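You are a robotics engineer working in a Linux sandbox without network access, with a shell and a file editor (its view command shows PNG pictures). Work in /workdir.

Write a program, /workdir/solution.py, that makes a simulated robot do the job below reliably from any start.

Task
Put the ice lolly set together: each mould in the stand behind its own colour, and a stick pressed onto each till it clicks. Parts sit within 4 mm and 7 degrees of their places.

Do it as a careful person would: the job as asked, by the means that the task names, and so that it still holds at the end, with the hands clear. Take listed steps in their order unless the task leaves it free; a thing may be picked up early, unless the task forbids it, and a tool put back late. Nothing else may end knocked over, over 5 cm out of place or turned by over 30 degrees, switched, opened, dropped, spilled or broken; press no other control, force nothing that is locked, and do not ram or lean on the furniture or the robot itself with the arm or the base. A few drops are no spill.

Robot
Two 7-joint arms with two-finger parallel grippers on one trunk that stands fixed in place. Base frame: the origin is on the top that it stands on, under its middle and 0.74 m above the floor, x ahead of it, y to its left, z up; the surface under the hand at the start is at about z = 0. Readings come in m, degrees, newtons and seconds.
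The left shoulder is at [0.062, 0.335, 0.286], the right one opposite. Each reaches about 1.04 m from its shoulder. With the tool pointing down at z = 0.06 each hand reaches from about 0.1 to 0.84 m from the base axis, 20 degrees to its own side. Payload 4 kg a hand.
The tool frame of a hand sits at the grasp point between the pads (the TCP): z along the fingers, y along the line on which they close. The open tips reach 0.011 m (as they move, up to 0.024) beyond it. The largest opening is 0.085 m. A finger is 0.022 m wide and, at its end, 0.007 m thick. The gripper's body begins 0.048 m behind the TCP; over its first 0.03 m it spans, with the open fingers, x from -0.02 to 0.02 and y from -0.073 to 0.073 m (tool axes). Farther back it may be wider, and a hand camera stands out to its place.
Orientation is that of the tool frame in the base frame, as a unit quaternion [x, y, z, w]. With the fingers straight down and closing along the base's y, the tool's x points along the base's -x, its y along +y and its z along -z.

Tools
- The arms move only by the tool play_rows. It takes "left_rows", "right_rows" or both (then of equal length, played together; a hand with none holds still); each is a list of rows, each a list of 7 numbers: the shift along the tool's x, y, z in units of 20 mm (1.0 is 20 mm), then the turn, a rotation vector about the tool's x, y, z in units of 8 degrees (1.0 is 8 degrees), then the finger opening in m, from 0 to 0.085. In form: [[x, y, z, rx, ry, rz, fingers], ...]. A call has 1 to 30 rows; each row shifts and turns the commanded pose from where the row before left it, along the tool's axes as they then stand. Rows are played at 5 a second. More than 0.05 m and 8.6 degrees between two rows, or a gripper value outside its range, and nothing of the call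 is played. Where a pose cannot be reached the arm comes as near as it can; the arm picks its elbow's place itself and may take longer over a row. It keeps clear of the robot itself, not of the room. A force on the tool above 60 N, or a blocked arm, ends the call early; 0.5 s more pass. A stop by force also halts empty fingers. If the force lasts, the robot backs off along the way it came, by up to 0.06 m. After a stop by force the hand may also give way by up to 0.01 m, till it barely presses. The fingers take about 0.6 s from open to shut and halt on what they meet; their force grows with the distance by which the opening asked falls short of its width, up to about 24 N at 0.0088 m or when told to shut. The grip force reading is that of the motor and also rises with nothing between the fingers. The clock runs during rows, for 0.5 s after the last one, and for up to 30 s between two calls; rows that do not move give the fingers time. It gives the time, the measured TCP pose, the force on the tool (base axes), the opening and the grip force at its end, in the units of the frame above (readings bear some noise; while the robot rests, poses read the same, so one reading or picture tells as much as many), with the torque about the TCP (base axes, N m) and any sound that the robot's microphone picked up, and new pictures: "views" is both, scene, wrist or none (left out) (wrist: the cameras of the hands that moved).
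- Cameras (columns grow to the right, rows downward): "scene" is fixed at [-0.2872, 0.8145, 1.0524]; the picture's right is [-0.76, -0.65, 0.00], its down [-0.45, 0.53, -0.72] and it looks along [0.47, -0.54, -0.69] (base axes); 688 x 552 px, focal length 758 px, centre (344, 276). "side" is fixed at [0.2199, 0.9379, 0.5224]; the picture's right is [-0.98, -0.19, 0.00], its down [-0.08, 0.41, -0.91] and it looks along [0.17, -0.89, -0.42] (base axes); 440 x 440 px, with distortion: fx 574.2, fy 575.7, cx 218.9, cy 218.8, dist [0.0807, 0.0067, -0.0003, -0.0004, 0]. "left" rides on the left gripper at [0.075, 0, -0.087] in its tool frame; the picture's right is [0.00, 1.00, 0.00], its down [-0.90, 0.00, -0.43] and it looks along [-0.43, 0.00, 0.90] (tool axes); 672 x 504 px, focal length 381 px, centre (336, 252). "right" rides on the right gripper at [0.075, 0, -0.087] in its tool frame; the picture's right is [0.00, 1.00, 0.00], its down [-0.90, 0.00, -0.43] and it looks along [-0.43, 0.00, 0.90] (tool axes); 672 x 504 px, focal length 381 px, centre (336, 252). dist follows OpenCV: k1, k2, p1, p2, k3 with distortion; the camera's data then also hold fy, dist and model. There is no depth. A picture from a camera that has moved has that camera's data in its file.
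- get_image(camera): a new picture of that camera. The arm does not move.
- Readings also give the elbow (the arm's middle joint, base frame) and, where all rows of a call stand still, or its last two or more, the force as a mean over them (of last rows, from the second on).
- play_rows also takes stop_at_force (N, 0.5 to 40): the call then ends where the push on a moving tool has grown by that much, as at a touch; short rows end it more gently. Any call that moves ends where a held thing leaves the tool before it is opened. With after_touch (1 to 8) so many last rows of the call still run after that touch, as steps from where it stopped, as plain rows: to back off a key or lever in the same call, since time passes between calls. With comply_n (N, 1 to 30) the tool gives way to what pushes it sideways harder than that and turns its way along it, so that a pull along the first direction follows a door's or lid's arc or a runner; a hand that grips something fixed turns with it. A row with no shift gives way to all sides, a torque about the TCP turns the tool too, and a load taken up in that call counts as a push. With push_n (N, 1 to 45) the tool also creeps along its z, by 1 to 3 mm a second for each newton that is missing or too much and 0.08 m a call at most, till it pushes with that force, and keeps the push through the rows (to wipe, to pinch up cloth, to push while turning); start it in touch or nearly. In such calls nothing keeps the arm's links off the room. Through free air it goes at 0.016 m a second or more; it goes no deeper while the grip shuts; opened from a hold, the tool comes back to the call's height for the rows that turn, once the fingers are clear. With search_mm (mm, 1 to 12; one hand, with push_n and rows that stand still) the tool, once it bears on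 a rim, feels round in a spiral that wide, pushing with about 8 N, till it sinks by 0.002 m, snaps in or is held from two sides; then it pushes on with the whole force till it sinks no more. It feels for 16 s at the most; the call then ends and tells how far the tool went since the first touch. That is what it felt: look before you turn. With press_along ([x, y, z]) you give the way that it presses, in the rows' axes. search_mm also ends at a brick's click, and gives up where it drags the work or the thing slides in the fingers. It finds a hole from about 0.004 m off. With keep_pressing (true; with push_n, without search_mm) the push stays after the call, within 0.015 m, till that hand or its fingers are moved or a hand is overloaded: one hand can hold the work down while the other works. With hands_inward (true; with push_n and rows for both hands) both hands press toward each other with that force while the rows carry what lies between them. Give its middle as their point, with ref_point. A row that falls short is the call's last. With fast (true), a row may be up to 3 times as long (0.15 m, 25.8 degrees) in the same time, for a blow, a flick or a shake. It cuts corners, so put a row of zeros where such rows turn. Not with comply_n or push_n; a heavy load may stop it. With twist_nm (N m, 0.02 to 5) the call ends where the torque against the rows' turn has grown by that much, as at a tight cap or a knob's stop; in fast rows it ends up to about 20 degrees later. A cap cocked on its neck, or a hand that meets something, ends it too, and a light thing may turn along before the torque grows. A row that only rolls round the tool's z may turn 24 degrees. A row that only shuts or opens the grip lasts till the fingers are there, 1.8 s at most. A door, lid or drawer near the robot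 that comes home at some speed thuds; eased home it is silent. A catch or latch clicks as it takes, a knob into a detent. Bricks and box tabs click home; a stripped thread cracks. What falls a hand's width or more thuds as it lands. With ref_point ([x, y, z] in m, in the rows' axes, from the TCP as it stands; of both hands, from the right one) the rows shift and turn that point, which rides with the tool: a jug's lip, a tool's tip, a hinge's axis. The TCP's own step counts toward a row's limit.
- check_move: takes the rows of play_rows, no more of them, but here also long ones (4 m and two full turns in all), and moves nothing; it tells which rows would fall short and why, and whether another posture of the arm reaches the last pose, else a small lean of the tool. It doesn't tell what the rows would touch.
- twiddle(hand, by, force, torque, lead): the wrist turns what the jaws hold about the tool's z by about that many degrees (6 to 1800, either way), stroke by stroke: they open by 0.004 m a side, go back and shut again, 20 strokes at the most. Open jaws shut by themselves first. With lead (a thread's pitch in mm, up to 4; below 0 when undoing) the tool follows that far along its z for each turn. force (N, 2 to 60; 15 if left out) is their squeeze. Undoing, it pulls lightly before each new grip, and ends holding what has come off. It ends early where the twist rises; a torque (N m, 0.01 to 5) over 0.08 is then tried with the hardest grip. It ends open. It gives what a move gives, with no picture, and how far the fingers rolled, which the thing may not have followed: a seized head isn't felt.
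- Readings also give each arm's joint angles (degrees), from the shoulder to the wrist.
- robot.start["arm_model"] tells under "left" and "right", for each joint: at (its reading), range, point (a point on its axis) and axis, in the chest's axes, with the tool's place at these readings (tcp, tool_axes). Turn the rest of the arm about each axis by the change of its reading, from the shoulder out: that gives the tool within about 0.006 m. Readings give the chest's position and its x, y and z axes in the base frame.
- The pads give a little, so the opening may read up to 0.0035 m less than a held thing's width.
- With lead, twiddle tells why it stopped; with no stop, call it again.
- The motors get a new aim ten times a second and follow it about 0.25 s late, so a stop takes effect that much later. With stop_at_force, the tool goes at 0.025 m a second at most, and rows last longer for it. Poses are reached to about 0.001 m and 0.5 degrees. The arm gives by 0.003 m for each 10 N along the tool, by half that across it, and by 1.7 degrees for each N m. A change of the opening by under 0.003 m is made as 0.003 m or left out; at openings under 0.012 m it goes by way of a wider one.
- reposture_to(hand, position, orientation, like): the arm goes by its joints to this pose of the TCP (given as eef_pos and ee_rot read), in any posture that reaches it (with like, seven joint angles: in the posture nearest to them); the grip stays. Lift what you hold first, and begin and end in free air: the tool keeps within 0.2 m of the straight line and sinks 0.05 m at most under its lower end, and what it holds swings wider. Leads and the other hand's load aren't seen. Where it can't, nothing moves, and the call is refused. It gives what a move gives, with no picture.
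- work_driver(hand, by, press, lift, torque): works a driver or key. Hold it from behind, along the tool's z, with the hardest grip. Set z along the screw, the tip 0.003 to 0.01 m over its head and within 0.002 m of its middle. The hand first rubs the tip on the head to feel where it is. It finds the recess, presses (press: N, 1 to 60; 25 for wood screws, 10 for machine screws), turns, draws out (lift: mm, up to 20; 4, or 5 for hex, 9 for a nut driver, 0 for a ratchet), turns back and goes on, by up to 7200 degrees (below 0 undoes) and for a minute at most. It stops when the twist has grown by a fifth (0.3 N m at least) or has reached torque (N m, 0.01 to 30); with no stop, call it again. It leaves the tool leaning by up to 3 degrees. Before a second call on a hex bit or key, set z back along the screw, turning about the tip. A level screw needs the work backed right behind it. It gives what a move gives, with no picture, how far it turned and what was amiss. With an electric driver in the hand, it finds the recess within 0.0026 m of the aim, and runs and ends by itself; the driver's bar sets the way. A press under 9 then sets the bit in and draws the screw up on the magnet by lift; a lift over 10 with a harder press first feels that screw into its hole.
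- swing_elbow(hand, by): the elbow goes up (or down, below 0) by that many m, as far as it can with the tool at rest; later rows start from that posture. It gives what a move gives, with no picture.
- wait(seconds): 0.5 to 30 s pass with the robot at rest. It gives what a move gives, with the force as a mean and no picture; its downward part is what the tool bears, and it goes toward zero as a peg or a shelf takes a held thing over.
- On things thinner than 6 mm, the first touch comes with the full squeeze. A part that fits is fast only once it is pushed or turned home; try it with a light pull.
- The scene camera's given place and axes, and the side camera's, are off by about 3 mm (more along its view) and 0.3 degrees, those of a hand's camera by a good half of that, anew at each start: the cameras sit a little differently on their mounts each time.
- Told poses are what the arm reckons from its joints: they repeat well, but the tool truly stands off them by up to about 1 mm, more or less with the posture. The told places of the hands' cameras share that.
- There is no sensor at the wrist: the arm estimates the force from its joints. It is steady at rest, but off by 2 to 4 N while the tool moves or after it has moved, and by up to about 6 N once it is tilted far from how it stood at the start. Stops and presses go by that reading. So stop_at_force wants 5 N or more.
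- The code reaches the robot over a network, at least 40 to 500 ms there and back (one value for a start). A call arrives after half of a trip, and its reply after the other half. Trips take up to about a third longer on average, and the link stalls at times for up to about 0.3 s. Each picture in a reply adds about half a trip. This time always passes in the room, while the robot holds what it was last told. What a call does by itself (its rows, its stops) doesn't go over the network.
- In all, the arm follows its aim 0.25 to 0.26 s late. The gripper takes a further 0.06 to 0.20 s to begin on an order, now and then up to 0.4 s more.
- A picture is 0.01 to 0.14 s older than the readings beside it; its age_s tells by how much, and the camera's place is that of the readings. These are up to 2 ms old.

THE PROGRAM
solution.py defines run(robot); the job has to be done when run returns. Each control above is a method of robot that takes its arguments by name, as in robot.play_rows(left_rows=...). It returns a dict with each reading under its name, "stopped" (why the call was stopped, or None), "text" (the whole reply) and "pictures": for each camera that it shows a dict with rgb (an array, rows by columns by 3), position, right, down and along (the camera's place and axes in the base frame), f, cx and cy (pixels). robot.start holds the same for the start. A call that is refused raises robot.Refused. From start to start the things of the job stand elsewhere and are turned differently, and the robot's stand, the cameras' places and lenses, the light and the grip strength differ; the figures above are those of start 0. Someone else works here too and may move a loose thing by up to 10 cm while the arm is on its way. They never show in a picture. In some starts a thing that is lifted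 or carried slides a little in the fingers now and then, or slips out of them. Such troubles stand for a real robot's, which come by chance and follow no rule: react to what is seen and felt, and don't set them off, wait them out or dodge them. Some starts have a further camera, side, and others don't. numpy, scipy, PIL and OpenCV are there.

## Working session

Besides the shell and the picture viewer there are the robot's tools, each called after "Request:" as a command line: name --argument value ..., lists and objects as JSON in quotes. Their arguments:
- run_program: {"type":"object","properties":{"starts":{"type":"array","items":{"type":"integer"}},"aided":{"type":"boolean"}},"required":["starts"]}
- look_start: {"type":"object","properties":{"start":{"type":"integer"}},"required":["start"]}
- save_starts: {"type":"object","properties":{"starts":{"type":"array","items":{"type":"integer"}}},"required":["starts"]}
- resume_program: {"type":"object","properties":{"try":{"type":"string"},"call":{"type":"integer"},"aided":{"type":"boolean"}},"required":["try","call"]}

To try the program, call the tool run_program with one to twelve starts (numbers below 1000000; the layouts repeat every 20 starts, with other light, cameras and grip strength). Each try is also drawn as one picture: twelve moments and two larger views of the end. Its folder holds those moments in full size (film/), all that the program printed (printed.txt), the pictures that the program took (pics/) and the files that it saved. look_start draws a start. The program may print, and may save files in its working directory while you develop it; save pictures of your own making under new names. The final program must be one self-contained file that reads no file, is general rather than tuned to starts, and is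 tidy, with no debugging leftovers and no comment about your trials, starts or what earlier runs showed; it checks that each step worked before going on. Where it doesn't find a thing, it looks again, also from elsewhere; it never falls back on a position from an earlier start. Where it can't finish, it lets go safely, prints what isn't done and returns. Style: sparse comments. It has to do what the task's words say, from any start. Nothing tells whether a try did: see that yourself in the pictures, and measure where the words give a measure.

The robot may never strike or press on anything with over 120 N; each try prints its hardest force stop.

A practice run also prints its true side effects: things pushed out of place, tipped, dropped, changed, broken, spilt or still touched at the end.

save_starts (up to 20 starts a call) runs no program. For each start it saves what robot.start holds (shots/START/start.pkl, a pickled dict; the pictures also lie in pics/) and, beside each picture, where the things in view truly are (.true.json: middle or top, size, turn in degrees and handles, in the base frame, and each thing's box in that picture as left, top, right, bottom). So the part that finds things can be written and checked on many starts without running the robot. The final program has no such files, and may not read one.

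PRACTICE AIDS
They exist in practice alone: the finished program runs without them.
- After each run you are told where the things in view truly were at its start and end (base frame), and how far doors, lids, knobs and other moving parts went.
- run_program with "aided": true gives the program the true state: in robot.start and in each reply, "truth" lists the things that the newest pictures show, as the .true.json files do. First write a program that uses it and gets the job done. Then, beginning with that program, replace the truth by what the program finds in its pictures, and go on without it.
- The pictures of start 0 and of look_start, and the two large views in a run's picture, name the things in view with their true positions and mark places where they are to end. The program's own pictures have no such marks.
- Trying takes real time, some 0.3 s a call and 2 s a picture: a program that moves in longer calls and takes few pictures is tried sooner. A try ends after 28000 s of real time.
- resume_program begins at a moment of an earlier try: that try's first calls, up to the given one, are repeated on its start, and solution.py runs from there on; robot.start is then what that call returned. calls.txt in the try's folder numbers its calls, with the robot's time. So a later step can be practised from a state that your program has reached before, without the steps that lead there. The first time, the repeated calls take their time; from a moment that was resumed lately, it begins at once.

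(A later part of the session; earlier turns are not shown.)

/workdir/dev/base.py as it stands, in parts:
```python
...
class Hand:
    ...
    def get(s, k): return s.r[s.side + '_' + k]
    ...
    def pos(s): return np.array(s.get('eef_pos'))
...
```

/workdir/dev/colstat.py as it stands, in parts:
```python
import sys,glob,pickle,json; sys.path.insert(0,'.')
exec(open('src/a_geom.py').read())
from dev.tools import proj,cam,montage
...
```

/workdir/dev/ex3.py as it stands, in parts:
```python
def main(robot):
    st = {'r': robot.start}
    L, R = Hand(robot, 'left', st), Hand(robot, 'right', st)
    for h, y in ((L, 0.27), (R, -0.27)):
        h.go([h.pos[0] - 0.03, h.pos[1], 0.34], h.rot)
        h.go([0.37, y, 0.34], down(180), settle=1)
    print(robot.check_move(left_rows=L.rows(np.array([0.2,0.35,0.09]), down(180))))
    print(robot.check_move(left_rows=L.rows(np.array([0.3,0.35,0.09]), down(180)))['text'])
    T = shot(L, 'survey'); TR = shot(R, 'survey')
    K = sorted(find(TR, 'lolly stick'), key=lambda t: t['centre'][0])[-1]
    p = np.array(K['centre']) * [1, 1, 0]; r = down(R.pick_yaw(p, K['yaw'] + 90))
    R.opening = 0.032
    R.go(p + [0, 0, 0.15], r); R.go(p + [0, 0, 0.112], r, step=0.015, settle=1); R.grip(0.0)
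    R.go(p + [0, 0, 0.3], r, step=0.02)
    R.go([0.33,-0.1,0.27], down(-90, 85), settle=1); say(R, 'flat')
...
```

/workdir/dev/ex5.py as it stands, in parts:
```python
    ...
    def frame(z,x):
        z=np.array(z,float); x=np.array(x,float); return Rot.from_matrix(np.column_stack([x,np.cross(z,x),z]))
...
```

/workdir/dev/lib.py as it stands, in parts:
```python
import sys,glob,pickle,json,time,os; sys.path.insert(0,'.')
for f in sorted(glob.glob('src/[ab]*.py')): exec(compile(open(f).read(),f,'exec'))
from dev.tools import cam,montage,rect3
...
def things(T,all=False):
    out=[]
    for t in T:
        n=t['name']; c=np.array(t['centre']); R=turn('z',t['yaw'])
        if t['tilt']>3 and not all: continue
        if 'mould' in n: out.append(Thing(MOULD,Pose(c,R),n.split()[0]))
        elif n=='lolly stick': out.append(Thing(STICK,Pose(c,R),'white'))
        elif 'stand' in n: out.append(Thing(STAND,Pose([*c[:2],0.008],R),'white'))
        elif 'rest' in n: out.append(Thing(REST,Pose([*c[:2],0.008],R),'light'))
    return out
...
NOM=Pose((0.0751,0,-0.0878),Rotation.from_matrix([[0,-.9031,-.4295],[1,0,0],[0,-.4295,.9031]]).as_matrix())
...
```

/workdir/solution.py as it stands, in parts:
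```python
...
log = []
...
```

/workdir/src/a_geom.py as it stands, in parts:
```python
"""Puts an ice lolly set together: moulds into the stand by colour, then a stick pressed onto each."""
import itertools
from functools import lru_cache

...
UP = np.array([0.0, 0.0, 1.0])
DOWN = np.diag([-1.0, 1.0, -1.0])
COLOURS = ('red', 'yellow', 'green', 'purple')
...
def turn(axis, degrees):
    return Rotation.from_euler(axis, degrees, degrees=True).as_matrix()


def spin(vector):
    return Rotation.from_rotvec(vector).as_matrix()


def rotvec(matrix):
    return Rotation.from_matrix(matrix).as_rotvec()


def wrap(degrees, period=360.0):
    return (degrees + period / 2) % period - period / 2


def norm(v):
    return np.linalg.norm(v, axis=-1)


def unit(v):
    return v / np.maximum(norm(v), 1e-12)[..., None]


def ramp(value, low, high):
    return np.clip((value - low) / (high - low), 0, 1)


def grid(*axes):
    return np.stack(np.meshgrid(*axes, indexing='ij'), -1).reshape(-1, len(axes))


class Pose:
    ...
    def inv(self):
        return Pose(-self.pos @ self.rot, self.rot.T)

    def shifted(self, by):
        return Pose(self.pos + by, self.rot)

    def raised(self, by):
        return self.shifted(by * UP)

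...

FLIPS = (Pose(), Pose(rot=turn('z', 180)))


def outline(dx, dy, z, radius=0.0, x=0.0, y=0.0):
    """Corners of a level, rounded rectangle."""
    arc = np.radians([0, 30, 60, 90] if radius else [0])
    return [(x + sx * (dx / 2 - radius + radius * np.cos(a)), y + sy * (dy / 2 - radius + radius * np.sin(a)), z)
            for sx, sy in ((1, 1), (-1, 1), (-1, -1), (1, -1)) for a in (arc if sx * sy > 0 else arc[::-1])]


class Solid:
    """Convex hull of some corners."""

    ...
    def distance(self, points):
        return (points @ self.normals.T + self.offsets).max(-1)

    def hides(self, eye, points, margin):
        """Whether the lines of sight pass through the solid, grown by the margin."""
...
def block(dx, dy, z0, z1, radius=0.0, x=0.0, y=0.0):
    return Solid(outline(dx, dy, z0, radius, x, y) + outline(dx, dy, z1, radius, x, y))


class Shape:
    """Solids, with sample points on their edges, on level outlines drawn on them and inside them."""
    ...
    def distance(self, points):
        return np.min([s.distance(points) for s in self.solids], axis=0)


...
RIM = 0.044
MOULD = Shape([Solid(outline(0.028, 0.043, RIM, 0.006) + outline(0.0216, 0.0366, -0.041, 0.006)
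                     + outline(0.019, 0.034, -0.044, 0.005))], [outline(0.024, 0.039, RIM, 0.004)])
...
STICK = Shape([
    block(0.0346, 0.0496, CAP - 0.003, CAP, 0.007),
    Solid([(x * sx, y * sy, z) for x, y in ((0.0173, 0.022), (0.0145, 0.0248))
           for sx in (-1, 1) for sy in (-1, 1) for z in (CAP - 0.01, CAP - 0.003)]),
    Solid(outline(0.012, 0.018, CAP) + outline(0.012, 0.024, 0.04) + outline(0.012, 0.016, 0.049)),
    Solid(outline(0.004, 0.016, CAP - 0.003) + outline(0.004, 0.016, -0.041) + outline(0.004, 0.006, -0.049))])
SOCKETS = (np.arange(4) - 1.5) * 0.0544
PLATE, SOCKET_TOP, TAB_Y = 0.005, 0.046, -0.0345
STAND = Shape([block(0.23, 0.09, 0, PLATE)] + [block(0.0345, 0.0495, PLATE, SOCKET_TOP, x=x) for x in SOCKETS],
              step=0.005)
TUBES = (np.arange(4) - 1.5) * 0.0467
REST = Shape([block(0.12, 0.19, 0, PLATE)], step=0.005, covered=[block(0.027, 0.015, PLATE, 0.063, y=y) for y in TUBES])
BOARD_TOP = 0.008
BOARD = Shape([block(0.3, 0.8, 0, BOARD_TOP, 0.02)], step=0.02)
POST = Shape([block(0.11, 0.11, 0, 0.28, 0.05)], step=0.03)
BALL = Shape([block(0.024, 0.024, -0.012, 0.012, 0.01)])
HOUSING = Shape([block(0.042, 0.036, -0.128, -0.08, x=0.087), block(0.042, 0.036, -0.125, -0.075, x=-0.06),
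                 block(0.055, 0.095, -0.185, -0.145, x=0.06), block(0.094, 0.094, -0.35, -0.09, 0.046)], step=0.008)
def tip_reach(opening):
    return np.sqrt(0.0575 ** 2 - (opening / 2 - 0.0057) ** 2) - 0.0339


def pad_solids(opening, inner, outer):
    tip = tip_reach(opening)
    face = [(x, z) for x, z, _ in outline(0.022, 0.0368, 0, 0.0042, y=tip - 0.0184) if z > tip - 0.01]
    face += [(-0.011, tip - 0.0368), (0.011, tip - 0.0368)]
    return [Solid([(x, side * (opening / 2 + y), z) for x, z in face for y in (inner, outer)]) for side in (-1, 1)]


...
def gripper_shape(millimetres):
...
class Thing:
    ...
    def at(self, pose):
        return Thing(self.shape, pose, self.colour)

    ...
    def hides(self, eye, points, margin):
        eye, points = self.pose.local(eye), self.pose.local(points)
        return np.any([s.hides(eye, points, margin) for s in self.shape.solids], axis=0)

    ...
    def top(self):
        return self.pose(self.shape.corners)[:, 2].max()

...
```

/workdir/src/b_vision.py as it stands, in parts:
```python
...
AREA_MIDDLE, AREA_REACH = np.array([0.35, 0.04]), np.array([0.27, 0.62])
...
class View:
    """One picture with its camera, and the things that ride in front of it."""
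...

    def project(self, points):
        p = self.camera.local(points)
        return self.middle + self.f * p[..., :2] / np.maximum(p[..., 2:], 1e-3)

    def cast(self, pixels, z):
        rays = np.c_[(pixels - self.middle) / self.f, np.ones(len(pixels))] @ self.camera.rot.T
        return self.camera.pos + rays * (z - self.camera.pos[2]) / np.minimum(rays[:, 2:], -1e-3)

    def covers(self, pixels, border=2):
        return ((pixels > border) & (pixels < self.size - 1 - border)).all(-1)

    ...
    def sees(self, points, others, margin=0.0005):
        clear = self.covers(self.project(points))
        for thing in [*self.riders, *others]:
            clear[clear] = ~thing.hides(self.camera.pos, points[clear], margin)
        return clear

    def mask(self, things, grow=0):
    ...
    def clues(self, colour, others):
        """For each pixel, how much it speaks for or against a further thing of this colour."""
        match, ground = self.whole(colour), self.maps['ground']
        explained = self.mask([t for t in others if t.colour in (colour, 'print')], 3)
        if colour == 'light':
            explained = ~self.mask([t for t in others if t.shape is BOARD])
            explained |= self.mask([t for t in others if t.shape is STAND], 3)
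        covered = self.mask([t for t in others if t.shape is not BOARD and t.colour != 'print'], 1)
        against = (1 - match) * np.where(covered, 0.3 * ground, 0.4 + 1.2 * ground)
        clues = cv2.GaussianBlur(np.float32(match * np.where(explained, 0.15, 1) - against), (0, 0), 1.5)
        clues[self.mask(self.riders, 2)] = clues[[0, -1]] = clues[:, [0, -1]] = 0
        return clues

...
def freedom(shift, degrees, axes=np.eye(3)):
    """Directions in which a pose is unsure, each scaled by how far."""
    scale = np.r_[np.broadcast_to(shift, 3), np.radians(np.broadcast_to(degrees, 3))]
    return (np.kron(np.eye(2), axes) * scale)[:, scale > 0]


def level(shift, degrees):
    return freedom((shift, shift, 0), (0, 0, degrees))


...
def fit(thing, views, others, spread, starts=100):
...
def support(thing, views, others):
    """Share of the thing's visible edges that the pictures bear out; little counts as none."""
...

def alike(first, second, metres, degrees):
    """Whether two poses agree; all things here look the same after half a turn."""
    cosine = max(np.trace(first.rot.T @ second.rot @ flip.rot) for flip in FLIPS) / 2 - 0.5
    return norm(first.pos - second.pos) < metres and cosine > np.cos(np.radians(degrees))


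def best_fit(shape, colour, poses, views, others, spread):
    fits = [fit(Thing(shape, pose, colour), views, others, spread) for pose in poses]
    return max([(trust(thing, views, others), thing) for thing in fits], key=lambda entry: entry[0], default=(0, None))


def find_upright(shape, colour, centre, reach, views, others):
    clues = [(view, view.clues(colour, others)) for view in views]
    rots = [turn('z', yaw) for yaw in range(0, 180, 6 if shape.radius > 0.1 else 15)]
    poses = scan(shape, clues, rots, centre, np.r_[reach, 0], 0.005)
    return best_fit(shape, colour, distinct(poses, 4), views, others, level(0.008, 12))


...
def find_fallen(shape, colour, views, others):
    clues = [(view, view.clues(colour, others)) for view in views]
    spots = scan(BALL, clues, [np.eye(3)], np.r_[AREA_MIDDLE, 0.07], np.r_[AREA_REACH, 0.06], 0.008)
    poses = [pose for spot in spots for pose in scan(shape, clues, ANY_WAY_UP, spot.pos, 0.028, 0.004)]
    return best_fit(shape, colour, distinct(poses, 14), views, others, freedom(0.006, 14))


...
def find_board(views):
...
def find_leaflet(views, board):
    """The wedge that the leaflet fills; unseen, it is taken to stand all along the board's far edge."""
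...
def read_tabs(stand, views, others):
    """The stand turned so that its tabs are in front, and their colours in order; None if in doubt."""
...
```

```bash
cd /workdir && cat > src/c_hand.py <<'E'


# ---------------------------------------------------------------- moving

class Trouble(Exception):
    """A step did not go as planned."""


OPEN = 0.085
MOUNT = Pose((0.0751, 0, -0.0878), turn('ZX', (90, -25.44)))
PADS = Shape(pad_solids(0.0853, 0, 0.0015) + pad_solids(0.0853, 0.0015, 0.0067), step=0.0015)


def pointing_down(position, yaw):
    return Pose(position, turn('z', yaw) @ DOWN)


def lean(tool):
    return 180 - tool.tilt


def backed(tool, by):
    return tool.shifted(-by * tool.rot[:, 2])


def glide(start, end, step, rounds=0):
    """Poses on the straight line to the end, turning about the vertical by the short way plus whole rounds."""
    yaws = [Pose(rot=pose.rot @ DOWN).yaw for pose in (start, end)]
    first, last = (rotvec(DOWN @ turn('z', -yaw) @ pose.rot) for yaw, pose in zip(yaws, (start, end)))
    twist = wrap(yaws[1] - yaws[0]) + 360 * rounds
    count = int(max(norm(end.pos - start.pos) / step, (abs(twist) + np.degrees(norm(last - first))) / 8.4)) + 1
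    return [Pose(start.pos + t * (end.pos - start.pos),
                 turn('z', yaws[0] + t * twist) @ DOWN @ spin(first + t * (last - first)))
            for t in np.arange(1, count + 1) / count]


def gripper(tool, opening):
    return [Thing(gripper_shape(round(opening * 1000)), tool, 'black'), Thing(HOUSING, tool, 'black')]


def gap(movers, things, enough=0.03):
    """Least distance from the movers to the things and the table."""
    points = np.vstack([mover.pose(mover.shape.skin) for mover in movers])
    least = min(enough, points[:, 2].min())
    for thing in things:
        corners = thing.pose(thing.shape.corners)
        near = points[((points > corners.min(0) - enough) & (points < corners.max(0) + enough)).all(1)]
        if len(near):
            least = min(least, thing.distance(near).min())
    return least


class Hand:
    def __init__(self, robot, side, reading):
        self.robot, self.side, self.reading = robot, side, reading
        self.outward = 1 if side == 'left' else -1
        self.shoulder = np.add(reading['chest position'], [*reading['arm_model'][side]['point'][0][:2], 0])
        self.home = pointing_down((0.34, 0.46 * self.outward, 0.35), 180)
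        self.opening, self.mount, self.heard = OPEN, None, ''
        self.load, self.load_width = None, 0.0

    @property
    def tool(self):
        return Pose(self.reading[self.side + '_eef_pos'], Rotation.from_quat(self.reading[self.side + '_ee_rot']).as_matrix())

    @property
    def width(self):
        return self.reading[self.side + '_width']

    def carried(self, tool):
        return [self.load.at(tool @ self.load.pose)] if self.load else []

    def body(self, tool):
        return gripper(tool, self.width if self.load else self.opening) + self.carried(tool)

    def joints(self, tool):
        """Distance from shoulder to wrist, and the three wrist angles with the elbow up."""
        x, y, z = tool.rot.T
        line = tool.pos - 0.3095 * z - self.shoulder
        reach, hinge = norm(line), unit(np.cross(UP, line))
        bend = np.arccos(np.clip((reach ** 2 + 0.314 ** 2 - 0.42 ** 2) / (2 * reach * 0.314), -1, 1))
        forearm = (np.cos(bend) * line + np.sin(bend) * np.cross(hinge, line)) / reach
        axis = np.cross(forearm, z)
        return reach, *np.degrees([np.arctan2(np.cross(hinge, axis) @ forearm, hinge @ axis),
                                   np.arccos(np.clip(forearm @ z, -1, 1)), np.arctan2(-axis @ x, -axis @ y)])

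    def strain(self, tool, slack=0):
        """How awkward a pose is for the arm; infinite beyond its limits."""
        reach, twist, bend, roll = self.joints(tool)
        if not (0.27 - slack / 2000 < reach < 0.69 + slack / 500 and 20 - slack / 2 < bend < 110 + slack / 3
                and abs(twist) < 110 + 2 * slack and abs(roll) < 150 + 2 * slack):
            return np.inf
        return (roll / 150) ** 4 + (twist / 110) ** 2 + ramp(-bend, -35, -20) / 2 + ramp(reach, 0.58, 0.69) / 2

    def can_follow(self, path):
        rolls = np.unwrap([self.joints(tool)[3] for tool in (self.tool, *path)], period=360)
        roll = self.reading[self.side + '_joint angles'][6]
        rolls += 360 * round((roll - rolls[0]) / 360)
        return (np.abs(rolls).max() < max(165, abs(rolls[0]) + 10)
                and all(self.strain(tool, 15) < np.inf for tool in path[::2]))

    def rows(self, path):
        steps = (before.inv() @ after for before, after in zip([self.tool, *path], path))
        return [[*map(float, np.r_[step.pos / 0.02, np.degrees(rotvec(step.rot)) / 8]), self.opening] for step in steps]

    def follow(self, path, **options):
        """Moves along the path; tells whether it was stopped."""
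        rows = self.rows(path)
        for i in range(0, len(rows), 30):
            reply = self.robot.play_rows(**{self.side + '_rows': rows[i:i + 30]}, views='none', **options)
            self.reading.update(reply)
            self.heard += str(reply.get('heard', ''))
            if self.load and (self.width < 0.6 * self.load_width or 'left the tool' in str(reply['stopped'])):
                self.load, self.opening = None, 0.03
                raise Trouble('a part slipped out of the fingers')
            if reply['stopped']:
                return True
        return False

    def go(self, path, **options):
        if self.follow([*path, path[-1]], **options) or not same_pose(self.tool, path[-1], 0.004, 2.5):
            raise Trouble(f'the {self.side} hand did not get where it was sent')

    def shift(self, tool, step=0.02):
        self.go(glide(self.tool, tool, step))

    def feel(self, tool, force=7):
        """Creeps toward the pose; tells whether it touched something."""
        return self.follow(glide(self.tool, tool, 0.004), stop_at_force=force)

    def press(self, force, **options):
        self.follow([self.tool] * 5, push_n=force, press_along=[*map(float, -self.tool.rot[2])], **options)

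    def set_fingers(self, opening):
        self.opening = float(min(opening, OPEN))
        self.follow([self.tool])

    def release(self):
        self.load = None
        self.set_fingers(self.width + 0.016)

    def raise_elbow(self):
        with suppress(self.robot.Refused):
            self.reading.update(self.robot.swing_elbow(hand=self.side, by=0.3))

    def picture(self):
        picture = self.robot.get_image(camera=self.side)['pictures'][self.side]
        if self.mount is None:
            pads = fit(Thing(PADS, Pose(), 'black'), [View(picture, MOUNT, [])], [], freedom(0.005, 0))
            self.mount = MOUNT.shifted(-pads.pose.pos)
        return picture


class Grasp:
    """A tool pose in a part's frame."""

    def __init__(self, heading, width, z, angle, overshoot, flip, cost):
        rot = turn('ZY', (heading, angle)) @ DOWN @ flip.rot
        self.pose = Pose(z * UP + (overshoot - tip_reach(width)) * rot[:, 2], rot)
        self.width, self.cost, self.from_top = width, cost, abs(angle) <= 30


def list_grasps(*kinds):
    return [Grasp(heading, width, z, sign * angle, overshoot, flip, cost + 0.3 * depth)
            for heading, width, z, angles, overshoots, cost in kinds for flip in FLIPS for angle in angles
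            for sign in ((1, -1) if angle else (1,)) for depth, overshoot in enumerate(overshoots)]


# Closing direction, width there, height on the part, angles from its top, how far the tips pass its axis, cost.
TOP, SIDE = (0, 10, 20, 30), (60, 75, 90, 105, 120, 135)
GRASPS = {
    MOULD: list_grasps((90, 0.028, 0.03, TOP, (0.017, 0.008), 0), (0, 0.043, 0.03, TOP, (0.017, 0.008), 0.4),
                       *((heading, width + 0.075 * z, z, SIDE, (0.014, 0.009, 0.004), cost)
                         for heading, width in ((90, 0.0255), (0, 0.0405))
                         for z, cost in ((-0.02, 2), (-0.033, 2.3), (-0.008, 2.3), (0.015, 5), (0.035, 5.3)))),
    STICK: list_grasps((90, 0.012, 0.033, TOP, (0.0172, 0.0135), 0),
                       (0, 0.0496, 0.003, SIDE, (0.013, 0.007), 2), (90, 0.0346, 0.003, SIDE, (0.017, 0.009), 2),
                       (0, 0.016, -0.024, SIDE, (0.01, 0.005), 2.7), (90, 0.004, -0.024, SIDE, (0.012, 0.005), 3),
                       (90, 0.012, 0.035, SIDE, (0.01, 0.004), 5), (0, 0.024, 0.038, SIDE, (0.008, 0.003), 5.5))}
E
cat > src/d_job.py <<'E'


# ---------------------------------------------------------------- the job

TRUSTED = 0.24
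MOULD_SEAT, STICK_SEAT, TUBE_SEAT = PLATE + RIM, 0.035, 0.055
OVERVIEW = ((0.38, 0.29, 180), (0.38, -0.25, 180), (0.36, 0.07, 180), (0.36, -0.04, 180))
WIDE_VIEW = ((0.3, 0.45, 270), (0.3, -0.4, 90), (0.44, 0.2, 60), (0.44, -0.2, 300),
             (0.27, 0.12, 200), (0.27, -0.12, 160), (0.42, 0.5, 180), (0.42, -0.48, 180))


class Job:
    def __init__(self, robot):
        self.robot, reading = robot, dict(robot.start)
        self.hands = [Hand(robot, side, reading) for side in ('left', 'right')]
        self.posts = [Thing(POST, Pose((*xy, 0)), 'white') for xy in [hand.shoulder[:2] for hand in self.hands]]
        self.board = self.leaflet = self.stand = self.rest = self.order = None
        self.parts, self.clicked, self.failures = [], set(), Counter()

    def other(self, hand):
        return self.hands[hand is self.hands[0]]

    def things(self, *but):
        known = (self.board, self.leaflet, self.stand, self.rest, *self.posts, *self.parts)
        return [thing for thing in known if thing and thing not in but]

    def socket(self, colour):
        return self.stand.pose @ Pose((SOCKETS[self.order.index(colour)], 0, MOULD_SEAT))

    def tubes(self):
        return [self.rest.pose @ Pose((0, y, TUBE_SEAT), turn('z', 90)) for y in TUBES] if self.rest else []

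    def seated(self, colour):
        return next((part for part in self.parts if self.order and part.colour == colour
                     and alike(part.pose, self.socket(colour), 0.004, 7)), None)

    def stick_on(self, colour, within=0.003):
        mould = self.seated(colour)
        return next((part for part in self.parts if mould and part.shape is STICK
                     and alike(part.pose, mould.pose.raised(STICK_SEAT), within, 7)), None)

    def capped(self, colour):
        return colour in self.clicked and self.stick_on(colour, 0.004)

    def undone(self):
        return ([f'the {colour} mould is not in the stand' for colour in COLOURS if not self.seated(colour)]
                + [f'no stick is pressed onto the {colour} mould' for colour in COLOURS if not self.capped(colour)])

    # ---- getting about

    def route(self, hand, goal):
        """Up, across above whatever is in the way, and down."""
        start, other = hand.tool, self.other(hand)
        things = self.things() + other.body(other.tool)
        for z in np.arange(max(start.pos[2], goal.pos[2]), 0.45, 0.015):
            first, last = start.raised(z - start.pos[2]), goal.raised(z - goal.pos[2])
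            for rounds in (0, 1, -1):
                across, down = glide(first, last, 0.035, rounds), glide(last, goal, 0.025)
                if len(across) > 45 or not hand.can_follow(across + down):
                    continue
                if (all(gap(hand.body(tool), things) > 0.012 for tool in [first, *glide(first, last, 0.02, rounds)])
                        and all(gap(hand.body(tool), things) > 0.003 for tool in down)):
                    return [*glide(start, first, 0.025), first, *across, last, *down]
        raise Trouble(f'the {hand.side} hand has no clear way')

    def travel(self, hand, goal):
        other = self.other(hand)
        if goal is not hand.home and abs(other.tool.pos[1] - goal.pos[1]) < 0.28:
            self.park(other)
        hand.go(self.route(hand, goal))

    def park(self, hand):
        if not same_pose(hand.tool, hand.home, 0.01, 5):
            self.travel(hand, hand.home)
            hand.raise_elbow()

    # ---- looking

    def look(self, hand):
        other = self.other(hand)
        riders = gripper(hand.tool, hand.width)[:1] + hand.carried(hand.tool) + other.body(other.tool)
        return View(hand.picture(), hand.tool @ hand.mount, riders)

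    def look_from(self, tools):
        views = []
        for tool in tools:
            hand = min(self.hands, key=lambda h: h.strain(tool) + norm(tool.pos - h.shoulder) * 5 + 3 * bool(h.load))
            if hand.strain(tool) < np.inf:
                hand.opening = hand.opening if hand.load else OPEN
                with suppress(Trouble):
                    self.travel(hand, tool)
                    views.append(self.look(hand))
        return views

    def look_around(self, spot):
        heading = np.degrees(np.arctan2(*(spot - min((h.shoulder for h in self.hands), key=lambda s: norm(s - spot)))[1::-1]))
        tools = []
        for yaw in heading + np.array([60, 180, 300]):
            tool = pointing_down((*spot[:2], 0.21), yaw) @ Pose((0.045, 0, 0))
            tools.append(next((t for t in map(tool.raised, (0, 0.04, 0.08, 0.12))
                               if gap(gripper(t, OPEN), self.things()) > 0.02
                               and min(h.strain(t) for h in self.hands) < np.inf), None))
        return self.look_from(filter(None, tools))

    def confirm(self, thing, views, spread):
        """The thing as the pictures show it near its supposed place, or None."""
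        score, seen = best_fit(thing.shape, thing.colour, [thing.pose], views, self.things(thing), spread)
        return seen if score > TRUSTED else None

    def refresh(self, thing, view, spread):
        seen = self.confirm(thing, [view], spread)
        if not seen:
            raise Trouble('a thing is not where it was')
        thing.pose = seen.pose

    def measure_load(self, hand, view):
        """Finds where the part now sits between the fingers."""
        tool, held = hand.tool, hand.carried(hand.tool)[0]
        view = view.without_loads()
        for degrees in ((1, 2, 1), (4, 20, 4)):
            starts = [held.pose.shifted(dx * tool.rot[:, 0]) for dx in (0, -0.012, 0.012)]
            spread = freedom((0.008, 0.001, 0.008), degrees, tool.rot)
            score, seen = best_fit(held.shape, held.colour, starts, [view], [], spread)
            if score > TRUSTED:
                hand.load = seen.at(tool.inv() @ seen.pose)
                return
        raise Trouble('the held part is not seen in the fingers')

    def find_furniture(self, known, shape, colour, views):
        seen = known and self.confirm(known, views, level(0.003, 2))
        if seen and support(seen, views, self.things(known)) > 0.4:
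            return seen
        others = [thing for thing in self.things(known) if thing not in self.parts]
        score, found = find_upright(shape, colour, self.board.pose.raised(BOARD_TOP).pos, (0.14, 0.39), views, others)
        return found if score > TRUSTED else seen

    def recognise(self, views):
        """Works out where everything is; returns the places that are worth a closer look."""
        self.board = self.board or find_board(views)
        if not self.board:
            return []
        self.leaflet = self.leaflet or find_leaflet(views, self.board)
        self.stand = self.find_furniture(self.stand, STAND, 'white', views)
        self.rest = self.find_furniture(self.rest, REST, 'light', views)
        before, self.parts, spots = self.parts, [], []
        sockets = [self.stand.pose @ Pose((x, 0, MOULD_SEAT)) for x in SOCKETS] if self.stand else []
        for pose in self.tubes() + [socket.raised(STICK_SEAT) for socket in sockets]:
            score, stick = best_fit(STICK, 'white', [pose], views, self.things(), freedom(0.003, (1, 1, 3)))
            if score > TRUSTED + 0.06:
                self.parts.append(stick)
        wanted = Counter({(MOULD, colour): 1 for colour in COLOURS} | {(STICK, 'white'): 4})
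        wanted.subtract((part.shape, part.colour) for part in self.parts + [h.load for h in self.hands if h.load])
        for shape, colour in wanted.elements():
            others, score = self.things(), 0
            if shape is MOULD:
                score, part = best_fit(shape, colour, sockets, views, others, level(0.002, 2))
            if shape is MOULD and score < TRUSTED:
                score, part = find_upright(shape, colour, np.r_[AREA_MIDDLE, BOARD_TOP + RIM], AREA_REACH, views, others)
            if score < TRUSTED + 0.06:
                score, part = find_fallen(shape, colour, views, others)
                spots += [part.pose.pos] if part else []
            if score > TRUSTED:
                self.parts.append(part)
        tabs = self.stand and read_tabs(self.stand, views, self.things(self.stand))
        self.stand, self.order = tabs or (self.stand, None)
        return spots + ([self.stand.pose.pos] if self.stand and not tabs else [])

    def survey(self):
        views = self.look_from(pointing_down((x, y, 0.34), yaw) for x, y, yaw in OVERVIEW)
        visited, wide = [], [pointing_down((x, y, 0.36), yaw) for x, y, yaw in WIDE_VIEW]
        for _ in range(5):
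            spots = [spot for spot in self.recognise(views) if all(norm(spot - old) > 0.05 for old in visited)]
            if spots:
                visited.append(spots[0])
                views += self.look_around(spots[0])
            elif wide and not (self.order and len(self.parts) + sum(bool(h.load) for h in self.hands) >= 8):
                views, wide = views + self.look_from(wide), []
            else:
                break
        if not self.order:
            raise Trouble('the stand and its colours were not found')

    # ---- planning

    def base_for(self, part):
        """The thing that this part goes into."""
        if part.shape is MOULD:
            return self.stand
        free = [colour for colour in self.order if self.seated(colour) and not self.capped(colour)]
        mouths = {self.seated(colour): self.socket(colour).raised(RIM + 0.004).pos for colour in free}
        blocked = {mould: min((p.distance(mouth[None])[0] for p in self.parts if p not in (part, mould)), default=1) < 0.008
                   for mould, mouth in mouths.items()}
        return min(mouths, key=lambda mould: (blocked[mould], norm(mouths[mould] - part.pose.pos) > 0.03), default=None)

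    def seat(self, part, base):
        return self.socket(part.colour) if base is self.stand else base.pose.raised(STICK_SEAT)

    def placing(self, hand, part, grasp, width):
        """The easier of the two tool poses that seat a part held like this, with its cost."""
        base, best = self.base_for(part), (np.inf, None)
        for flip in FLIPS if base else ():
            tool = self.seat(part, base) @ flip @ grasp
            cost = max(hand.strain(tool), hand.strain(tool.raised(0.1)))
            if cost < best[0] and lean(tool) < 42 and gap(gripper(tool, width + 0.016), self.things(part, base)) > 0.002:
                best = cost, tool
        return best

    def seat_is_free(self, part):
        base = self.base_for(part)
        loose = [p for p in self.parts if p not in (part, base)]
        return base and all(gap([part.at(self.seat(part, base).raised(z))], loose) > 0.001 for z in (0.01, 0.05))

    def room(self, part, grasp, opening):
        """Clearance of the fingers on their way to this grasp and as they shut."""
        tool, others = part.pose @ grasp.pose, self.things(part)
        if gap(gripper(tool, grasp.width + 0.008), [part]) < 0.0015:
            return 0.0
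        return min(gap(gripper(tool, grasp.width), others),
                   *(gap(gripper(backed(tool, by), opening), others) for by in (0, 0.025, 0.055)))

    def plan_pick(self, part):
        options = [(grasp.cost + 1.2 * (lean(tool) / 40) ** 1.5 + hand.strain(tool) + 2 * norm(tool.pos - hand.shoulder)
                    + self.failures[hand, grasp], hand, grasp)
                   for grasp in GRASPS[part.shape] if lean(tool := part.pose @ grasp.pose) < 48 for hand in self.hands]
        best = np.inf, None
        for cost, hand, grasp in sorted(options, key=lambda option: option[0]):
            if cost >= best[0]:
                break
            if hand.strain(backed(part.pose @ grasp.pose, 0.055)) == np.inf:
                continue
            for spare, extra in ((0.022, 0), (0.011, 0.4)):
                room = self.room(part, grasp, grasp.width + spare)
                total = cost + extra + 0.6 * ramp(-room, -0.006, -0.002) if room > 0.002 else np.inf
                if total < best[0] and grasp.from_top:
                    total += min(self.placing(hand, part, grasp.pose, grasp.width)[0], 5)
                if total < best[0]:
                    best = total, (hand, grasp, grasp.width + spare)
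        return best[1]

    def plan_meeting(self, giver, taker):
        """Where both hands meet so that the taker gets the part from its top."""
        load, options = giver.load, []
        for grasp in (g for g in GRASPS[load.shape] if g.from_top):
            relative = load.pose @ grasp.pose
            room = min(gap(gripper(backed(relative, by).raised(1), grasp.width + 0.022), gripper(Pose(UP), giver.width))
                       for by in (0, 0.03))
            cost = grasp.cost + ramp(-room, -0.015, -0.004) + ramp(grasp.pose.rot[2, 2], -1, -0.85)
            if room < 0.004 or lean(relative) > 165 or self.placing(taker, load, grasp.pose, grasp.width)[1] is None:
                continue
            middle, across = unit(UP + relative.rot[:, 2]), unit(UP - relative.rot[:, 2])
            level_out = np.array([np.cross(across, middle), across, middle])
            for heading, pitch, bias, y, z in grid((-30, 0, 30), (-20, 0, 20), (-15, 0, 15), (-0.08, 0.02, 0.12), (0.2, 0.26)):
                facing = turn('ZYX', (heading, pitch, bias)) @ turn('z', 90 + 90 * giver.outward) @ DOWN
                tool = Pose((0.35, y, z), facing @ level_out)
                strain = giver.strain(tool) + max(taker.strain(backed(tool @ relative, by)) for by in (0, 0.06))
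                options.append((cost + strain + 5 * z + (abs(heading) + abs(pitch) + abs(bias)) / 150, tool, grasp))
        for cost, tool, grasp in sorted(options, key=lambda option: option[0])[:300]:
            movers = giver.body(tool) + gripper(tool @ load.pose @ grasp.pose, 0.06)
            if cost < np.inf and gap(movers, self.things()) > 0.02:
                return tool, grasp
        return None

    # ---- handling

    def close_on(self, hand, part, grasp):
        tool = part.pose @ grasp.pose
        hand.shift(backed(tool, 0.045))
        if hand.feel(tool, 8) and norm(hand.tool.pos - tool.pos) > 0.004:
            hand.shift(backed(tool, 0.055))
            raise Trouble('the fingers met something on their way')
        opening = hand.opening
        hand.set_fingers(0)
        if not max(grasp.width - 0.005, 0.0007) < hand.width < grasp.width + 0.004:
            hand.set_fingers(max(opening, hand.width + 0.008))
            hand.shift(backed(tool, 0.055))
            raise Trouble('the fingers missed the part')
        hand.load, hand.load_width = part.at(grasp.pose.inv()), hand.width

    def pick(self, part, hand, grasp, opening):
        self.failures[hand, grasp] += 0.3
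        hand.opening = opening
        self.travel(hand, backed(part.pose @ grasp.pose, 0.055))
        self.refresh(part, self.look(hand), level(0.006, 10))
        if self.room(part, grasp, opening) < 0.0005:
            raise Trouble('no room for the fingers')
        self.close_on(hand, part, grasp)
        self.parts.remove(part)
        self.failures[hand, grasp] -= 0.3

    def hand_over(self, giver, tool, grasp):
        taker = self.other(giver)
        self.travel(giver, tool)
        self.measure_load(giver, self.look(giver))
        taker.opening = grasp.width + 0.022
        part = giver.carried(giver.tool)[0]
        ready = backed(part.pose @ grasp.pose, 0.055)
        taker.go(self.route(taker, backed(ready, 0.04)) + glide(backed(ready, 0.04), ready, 0.02))
        try:
            self.refresh(part, self.look(taker).without_loads(), freedom(0.006, 4))
            self.close_on(taker, part, grasp)
        except Trouble:
            taker.shift(backed(ready, 0.04))
            raise
        giver.release()
        giver.shift(backed(giver.tool, 0.08))
        self.park(giver)

    def line_up(self, hand, base, height):
        """Looks at the held part and its place, and brings the part to this height above it."""
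        for _ in range(4):
            view = self.look(hand)
            self.measure_load(hand, view)
            self.refresh(base, view, level(0.005, 4))
            tool = min((self.seat(hand.load, base) @ flip @ hand.load.pose.inv() for flip in FLIPS),
                       key=lambda pose: norm(rotvec(pose.rot.T @ hand.tool.rot)))
            settled = same_pose(hand.tool, tool.raised(height), 0.006, 4)
            hand.shift(tool.raised(max(height, hand.tool.pos[2] - tool.pos[2])))
            if hand.tool.pos[2] > tool.pos[2] + height + 0.003:
                hand.shift(tool.raised(height))
            if settled:
                return tool
        raise Trouble('the part does not stay put in the fingers')

    def seat_mould(self, hand, tool):
        hand.feel(tool.raised(-0.008), 6)
        if hand.tool.pos[2] > tool.pos[2] + 0.003:
            hand.press(10, search_mm=4)
        return hand.tool.pos[2] < tool.pos[2] + 0.003

    def seat_stick(self, hand, tool, colour):
        hand.heard = ''
        hand.feel(tool.raised(-0.005), 6)
        if 'snap' not in hand.heard and hand.tool.pos[2] < tool.pos[2] + 0.012:
            hand.press(30, search_mm=3)
        home = hand.tool.pos[2] < tool.pos[2] + 0.003
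        if 'snap' not in hand.heard and home:
            hand.press(45)
        if 'snap' in hand.heard:
            self.clicked.add(colour)
        return home or colour in self.clicked

    def place(self, hand, tool):
        base, is_mould = self.base_for(hand.load), hand.load.shape is MOULD
        height = 0.053 if is_mould else 0.07
        tops = [p.top for p in self.parts if norm(p.pose.pos[:2] - tool.pos[:2]) < 0.15]
        self.travel(hand, tool.raised(max(height, max(tops, default=0) + 0.015 - hand.carried(tool)[0].foot)))
        for _ in range(3):
            tool = self.line_up(hand, base, height)
            if self.seat_mould(hand, tool) if is_mould else self.seat_stick(hand, tool, base.colour):
                break
            hand.shift(tool.raised(height))
        else:
            raise Trouble('the part does not go into its place')
        part = hand.load.at(self.seat(hand.load, base))
        hand.release()
        self.parts.append(part)
        hand.shift(hand.tool.raised(0.06))
        if not self.confirm(part, [self.look(hand)], freedom(0.002, 2)):
            raise Trouble('the part is not seen in its place')

    def set_down(self, hand):
        """Puts the held part on a free spot of the board."""
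        held = hand.carried(hand.tool)[0]
        low = hand.tool.raised(BOARD_TOP - held.foot)
        spots = self.board.pose(grid(np.linspace(-0.09, 0.09, 7), np.linspace(-0.34, 0.34, 23), [0]))
        tools = [low.shifted((spot - held.pose.pos) * [1, 1, 0]) for spot in spots]
        tool = max((t for t in tools if hand.strain(t) < np.inf), default=low,
                   key=lambda t: gap(hand.body(t.raised(0.01)), self.things(self.board), 0.05, False) - 0.03 * norm(t.pos - low.pos))
        self.travel(hand, tool.raised(0.03))
        hand.feel(tool.raised(-0.01), 6)
        self.parts += hand.carried(hand.tool)
        hand.release()
        hand.shift(backed(hand.tool, 0.06))

    def deliver(self, hand):
        tool = self.placing(hand, hand.load, hand.load.pose.inv(), hand.width)[1]
        if tool and self.seat_is_free(hand.load):
            return self.place(hand, tool)
        meeting = self.seat_is_free(hand.load) and self.plan_meeting(hand, self.other(hand))
        if meeting:
            return self.hand_over(hand, *meeting)
        self.set_down(hand)
        raise Trouble('the part had to be put down')

    def step(self):
        """Does the next thing; tells whether there was one."""
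        for hand in self.hands:
            if hand.load:
                self.deliver(hand)
                return True
        moulds = [p for p in self.parts if p.shape is MOULD and not self.seated(p.colour)]
        sticks = [p for p in self.parts if p.shape is STICK and p not in map(self.capped, COLOURS)]
        for group in (moulds, sticks):
            for part in sorted(group, key=lambda p: (p.pose.tilt < 5, norm(p.pose.pos - self.stand.pose.pos))):
                plan = self.seat_is_free(part) and self.plan_pick(part)
                if plan:
                    self.pick(part, *plan)
                    return True
        return False

    def do(self):
        for _ in range(14):
            try:
                self.survey()
                if not self.step():
                    return
                while self.step():
                    pass
            except (Trouble, self.robot.Refused) as trouble:
                print(f'Looking again: {trouble}.')

    def finish(self):
        for hand in self.hands:
            with suppress(Trouble, self.robot.Refused):
                if hand.load:
                    self.set_down(hand)
            with suppress(Trouble, self.robot.Refused):
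                self.park(hand)
        print('Not done: ' + '; '.join(self.undone()) + '.' if self.undone() else 'The set is put together.')


def run(robot):
    job = Job(robot)
    job.do()
    job.finish()
E
python - <<'E'
s=open('src/a_geom.py').read()
s=s.replace("import itertools\nfrom functools","import copy\nimport itertools\nfrom collections import Counter\nfrom contextlib import suppress\nfrom functools")
s=s.replace('''FLIPS = (Pose(), Pose(rot=turn('z', 180)))
''','''FLIPS = (Pose(), Pose(rot=turn('z', 180)))


def same_pose(first, second, metres, degrees):
    cosine = np.trace(first.rot.T @ second.rot) / 2 - 0.5
    return norm(first.pos - second.pos) < metres and cosine > np.cos(np.radians(degrees))


def alike(first, second, metres, degrees):
    """All things here look the same after half a turn."""
    return any(same_pose(first, second @ flip, metres, degrees) for flip in FLIPS)
''')
open('src/a_geom.py','w').write(s)
s=open('src/b_vision.py').read()
a=s.index("def alike("); b=s.index("def best_fit")
s=s[:a]+s[b:]
s=s.replace('''    def project(self, points):''','''    def without_loads(self):
        view = copy.copy(self)
        view.riders = [thing for thing in self.riders if thing.colour == 'black']
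        return view

    def project(self, points):''')
a=s.index("    def cast("); b=s.index("    def covers(")
s=s[:a]+s[b:]
open('src/b_vision.py','w').write(s)
s=open('src/c_hand.py').read()
s=s.replace('''def gap(movers, things, enough=0.03):
    """Least distance from the movers to the things and the table."""
    points = np.vstack([mover.pose(mover.shape.skin) for mover in movers])
    least = min(enough, points[:, 2].min())
''','''def gap(movers, things, enough=0.03):
    """Least distance from the movers to the things, up to what is enough."""
    points, least = np.vstack([mover.pose(mover.shape.skin) for mover in movers]), enough
''')
open('src/c_hand.py','w').write(s)
s=open('src/a_geom.py').read()
s=s.replace("POST = Shape(","TABLE = Shape([block(2, 2, -0.1, 0)], step=1)\nPOST = Shape(")
open('src/a_geom.py','w').write(s)
s=open('src/d_job.py').read()
s=s.replace("""        self.posts = [Thing(POST, Pose((*xy, 0)), 'white') for xy in [hand.shoulder[:2] for hand in self.hands]]
""","""        self.table = Thing(TABLE, Pose(), 'ground')
        self.posts = [Thing(POST, Pose(hand.shoulder * [1, 1, 0]), 'white') for hand in self.hands]
""").replace("known = (self.board,","known = (self.table, self.board,")
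s=s.replace("gap(gripper(backed(relative, by).raised(1), grasp.width + 0.022), gripper(Pose(UP), giver.width))","gap(gripper(backed(relative, by), grasp.width + 0.022), gripper(Pose(), giver.width))")
s=s.replace("self.things(self.board), 0.05, False)","self.things(self.board, self.table), 0.05)")
s=s.replace("        return View(hand.picture(), hand.tool @ hand.mount, riders)","        picture = hand.picture()\n        return View(picture, hand.tool @ hand.mount, riders)")
open('src/d_job.py','w').write(s)
s=open('src/b_vision.py').read()
s=s.replace("if t.shape is not BOARD and t.colour != 'print']","if t.colour not in ('ground', 'teal', 'print')]")
s=s.replace("""        for thing in [*self.riders, *others]:
            clear[clear] = ~thing.hides(self.camera.pos, points[clear], margin)
""","""        for thing in [*self.riders, *others]:
            if thing.shape not in (TABLE, BOARD):
                clear[clear] = ~thing.hides(self.camera.pos, points[clear], margin)
""")
open('src/b_vision.py','w').write(s)
E
sed -i "s/src\/\[ab\]\*.py/src\/[a-d]*.py/" dev/lib.py; python - <<'E'
exec(open('dev/lib.py').read())
print(MOUNT.rot, NOM.rot, len(GRASPS[MOULD]),len(GRASPS[STICK]), len(gripper_shape(50).skin), len(HOUSING.skin))
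E
```

```text
[[ 0.     -0.903  -0.4296]
 [ 1.      0.      0.    ]
 [ 0.     -0.4296  0.903 ]] [[-0.     -0.9031 -0.4295]
 [ 1.     -0.     -0.    ]
 [-0.     -0.4295  0.9031]] 776 316 1028 536
```

```bash
cd /workdir && cat > dev/harness.py <<'E'


# ================= dev harness =================
import pickle, time, traceback, zlib
DROPS = __DROPS__
_out = None
def T(*a):
    print(*a, file=_out, flush=True)
def fmt(p): return f"({p.pos[0]:.4f},{p.pos[1]:.4f},{p.pos[2]:.4f}) yaw {p.yaw:.0f} tilt {p.tilt:.0f}"
class Proxy:
    def __init__(s, robot):
        s.r, s.start, s.Refused, s.log = robot, robot.start, robot.Refused, []
        s.last = robot.start; s.truth = None; s.drops = 0; s.job = None; s.cpu = 0
        s.rng = np.random.default_rng(zlib.crc32(robot.start['pictures']['left']['rgb'].tobytes()))
    def __getattr__(s, name):
        def call(**kw):
            try: reply = s.inject(kw) if name == 'play_rows' else getattr(s.r, name)(**kw)
            except s.Refused as e:
                s.log.append((name, kw, str(e))); T('   refused', name, str(e)[:150]); raise
            keep = dict(reply)
            if keep.get('pictures'):
                keep['pictures'] = {k: {**p, 'rgb': cv2.imencode('.png', p['rgb'])[1]} for k, p in keep['pictures'].items()}
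            s.log.append((name, kw, keep))
            if 'clock' in reply: s.last = reply
            if name == 'get_image': s.truth = reply.get('truth')
            extra = {k: v for k, v in reply.items() if k == 'heard' or 'short' in k}
            if reply.get('stopped') or extra: T(f"   [{len(s.log)}]", name, str(reply.get('stopped'))[:70], str(extra)[:200])
            return reply
        return call
    def inject(s, kw):
        side = 'left' if 'left_rows' in kw else 'right'; rows = kw[side + '_rows']
        hand = s.job.hands[side == 'right']
        far = norm(np.array(rows)[:, :3]).sum() * 0.02
        if s.drops < DROPS and hand.load and len(kw) == 2 and far > 0.2 and s.rng.random() < 0.45:
            j = int(s.rng.integers(4, len(rows) - 1)); s.drops += 1
            rows = [list(r) for r in rows[:j + 2]]
            for r in rows[-3:]: r[6] = min(0.085, hand.width + 0.014)
            s.r.play_rows(**{side + '_rows': rows}, views='none')
            reply = s.r.play_rows(**{side + '_rows': [[0] * 7]}, views='none')
            T('   INJECTED DROP'); reply['stopped'] = 'the held thing left the tool'
            return reply
        return s.r.play_rows(**kw)
def versus(robot, thing):
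    key = {MOULD: thing.colour + ' lolly', STICK: 'lolly stick', STAND: 'stand', REST: 'rest'}[thing.shape]
    c = thing.pose.pos + UP * {STAND: 0.023, REST: 0.031}.get(thing.shape, 0)
    ts = [t for n, k, r in robot.log[-12:] if isinstance(r, dict) for t in r.get('truth') or [] if key in t['name']][::-1]
    if not ts: return ''
    t = min(ts, key=lambda t: round(norm(c - t['centre']), 3))
    return f"err {((c - t['centre']) * 1e3).round(1)} tilt {t['tilt']}" + (f" dyaw {wrap(thing.pose.yaw - t['yaw'], 180):.1f}" if t['tilt'] < 10 else '')
def traced(cls, name, robot, before=None, after=None):
    f = getattr(cls, name)
    def g(self, *a, **k):
        t0 = time.process_time()
        if before: T(f"{robot.last['clock']:.0f}s [{len(robot.log)}] {name}", before(self, *a))
        try: r = f(self, *a, **k)
        except Exception as e:
            if not getattr(e, 'told', 0): T(f'  !! [{len(robot.log)}]', name, repr(e)); e.told = 1
            raise
        if after: T(f'  [{len(robot.log)}] {name} {time.process_time() - t0:.1f}s', after(self, r, *a))
        return r
    setattr(cls, name, g)
def instrument(robot):
    global best_fit
    plain, scores = best_fit, []
    def best_fit(*a):
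        r = plain(*a); scores.append(round(float(r[0]), 2)); return r
    def pop():
        r = list(scores); scores.clear(); return r
    joints = lambda h: np.round(h.reading[h.side + '_joint angles']).astype(int)
    traced(Job, 'recognise', robot, after=lambda j, r, v: f"views {len(v)} spots {len(r)} order {j.order and ''.join(c[0] for c in j.order)} {pop()}" + ''.join(
        f"\n      {t.colour} {fmt(t.pose)} {versus(robot, t)}" for t in [j.stand, j.rest, *j.parts] if t and (len(robot.log) < 14 or t.pose.tilt > 4)) + f" parts {len(j.parts)}")
    traced(Job, 'pick', robot, before=lambda j, p, h, g, o: f"{p.colour} {h.side} w {g.width:.3f} cost {g.cost:.1f} top {g.from_top} lean {lean(p.pose @ g.pose):.0f} open {o:.3f}",
           after=lambda j, r, p, h, g, o: f"w {h.width} {joints(h)}")
    traced(Job, 'refresh', robot, after=lambda j, r, t, *a: f"{t.colour} {pop()} {versus(robot, t)}")
    traced(Job, 'measure_load', robot, after=lambda j, r, h, v: f"{(h.load.pose.pos * 1e3).round(1)} {pop()} {versus(robot, h.carried(h.tool)[0])}")
    traced(Job, 'confirm', robot)
    traced(Job, 'place', robot, before=lambda j, h, t: f"{h.load.colour} {h.side}", after=lambda j, r, h, t: f"{pop()} {versus(robot, j.parts[-1])} {joints(h)}")
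    traced(Job, 'seat_mould', robot, after=lambda j, r, h, t: f"{r} dz {(h.tool.pos - t.pos) * 1e3}")
    traced(Job, 'seat_stick', robot, after=lambda j, r, h, t, c: f"{r} dz {(h.tool.pos - t.pos) * 1e3} {h.heard}")
    traced(Job, 'plan_meeting', robot, after=lambda j, r, *a: r and f"{fmt(r[0])}")
    traced(Job, 'plan_pick', robot, after=lambda j, r, p: f"{p.colour} {bool(r)}")
    traced(Job, 'hand_over', robot, before=lambda j, h, *a: h.side, after=lambda j, r, h, *a: f"{joints(h)} {joints(j.other(h))}")
    traced(Job, 'set_down', robot, before=lambda j, h: h.side)
    for n in ('route', 'survey', 'close_on', 'line_up'): traced(Job, n, robot)
    traced(Hand, 'go', robot)
def run(robot):
    global _out
    _out = open('trace.txt', 'w'); np.set_printoptions(precision=1, suppress=True)
    robot = Proxy(robot); instrument(robot)
    try:
        job = robot.job = Job(robot)
        job.do(); job.finish(); T('END', job.undone(), robot.last['clock'], 'cpu', round(time.process_time()))
    except Exception:
        T(traceback.format_exc()); print('CRASH', traceback.format_exc()[-300:])
    finally:
        pickle.dump((dict(robot.start), robot.log), open('log.pkl', 'wb'))
E
cat > mk.sh <<'E'
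#!/bin/bash
# mk.sh            -> clean solution ; mk.sh N -> with harness, N injected drops
cd /workdir; cat src/*.py > solution.py
if [ -n "$1" ]; then sed "s/__DROPS__/$1/" dev/harness.py >> solution.py; fi
python -c "import solution"
E
chmod +x mk.sh; ./mk.sh 0
```

```text
(no output)
```

Request:
run_program --starts '[0]' --aided true

```text
start 0: the program ran to its end; ended at 1912 s after 606 calls; force stops 0; side effects: none; picture: runs/007_start0/film.png
truly, at the start (base frame, m): lolly stand middle [0.332, 0.122, 0.031], turned 53.0 degrees; red lolly mould middle [0.395, 0.41, 0.052], turned -90.0 degrees; yellow lolly mould middle [0.271, 0.31, 0.052], turned -19.0 degrees; green lolly mould middle [0.26, 0.393, 0.052], turned 168.0 degrees; purple lolly mould middle [0.4, 0.31, 0.052], turned -90.0 degrees; lolly stick middle [0.27, -0.16, 0.063], turned 0.0 degrees; lolly stick middle [0.317, -0.16, 0.063], turned 0.0 degrees; lolly stick middle [0.363, -0.16, 0.063], turned 0.0 degrees; lolly stick middle [0.41, -0.16, 0.063], turned 0.0 degrees; lolly set leaflet middle [0.601, 0.285, 0.133], turned -91.0 degrees; stick rest middle [0.34, -0.16, 0.039], turned -90.0 degrees; teal prep board middle [0.34, 0.1, 0.004], turned -90.0 degrees
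truly, at the end (base frame, m): lolly stand middle [0.334, 0.124, 0.031], turned 53.0 degrees; red lolly mould middle [0.325, 0.318, 0.052], turned 119.0 degrees; yellow lolly mould middle [0.318, 0.102, 0.057], turned -126.0 degrees; green lolly mould middle [0.351, 0.145, 0.057], turned 53.0 degrees; purple lolly mould middle [0.382, 0.189, 0.057], turned -127.0 degrees; lolly stick middle [0.27, -0.16, 0.063], turned 0.0 degrees; lolly stick middle [0.317, -0.16, 0.063], turned 0.0 degrees; lolly stick middle [0.363, -0.16, 0.063], turned 0.0 degrees; lolly stick middle [0.41, -0.16, 0.063], turned 0.0 degrees; stick rest middle [0.34, -0.16, 0.039], turned -90.0 degrees; lolly set leaflet middle [0.601, 0.285, 0.133], turned -91.0 degrees; teal prep board middle [0.34, 0.1, 0.004], turned -90.0 degrees
Looking again: the right hand did not get where it was sent.
Looking again: the left hand did not get where it was sent.
Looking again: the right hand did not get where it was sent.
Looking again: the right hand did not get where it was sent.
Looking again: the right hand did not get where it was sent.
Looking again: the right hand did not get where it was sent.
Looking again: the right hand did not get where it was sent.
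Looking again: the right hand did not get where it was sent.
Looking again: the right hand did not get where it was sent.
Looking again: the right hand did not get where it was sent.
Looking again: the right hand did not get where it was sent.
Looking again: the right hand did not get where it was sent.
Looking again: the right hand did not get where it was sent.
Looking again: the part had to be put down.
Not done: the red mould is not in the stand; the yellow mould is not in the stand; no stick is pressed onto the red mould; no stick is pressed onto the yellow mould; no stick is pressed onto the green mould; no stick is pressed onto the purple mould.
```

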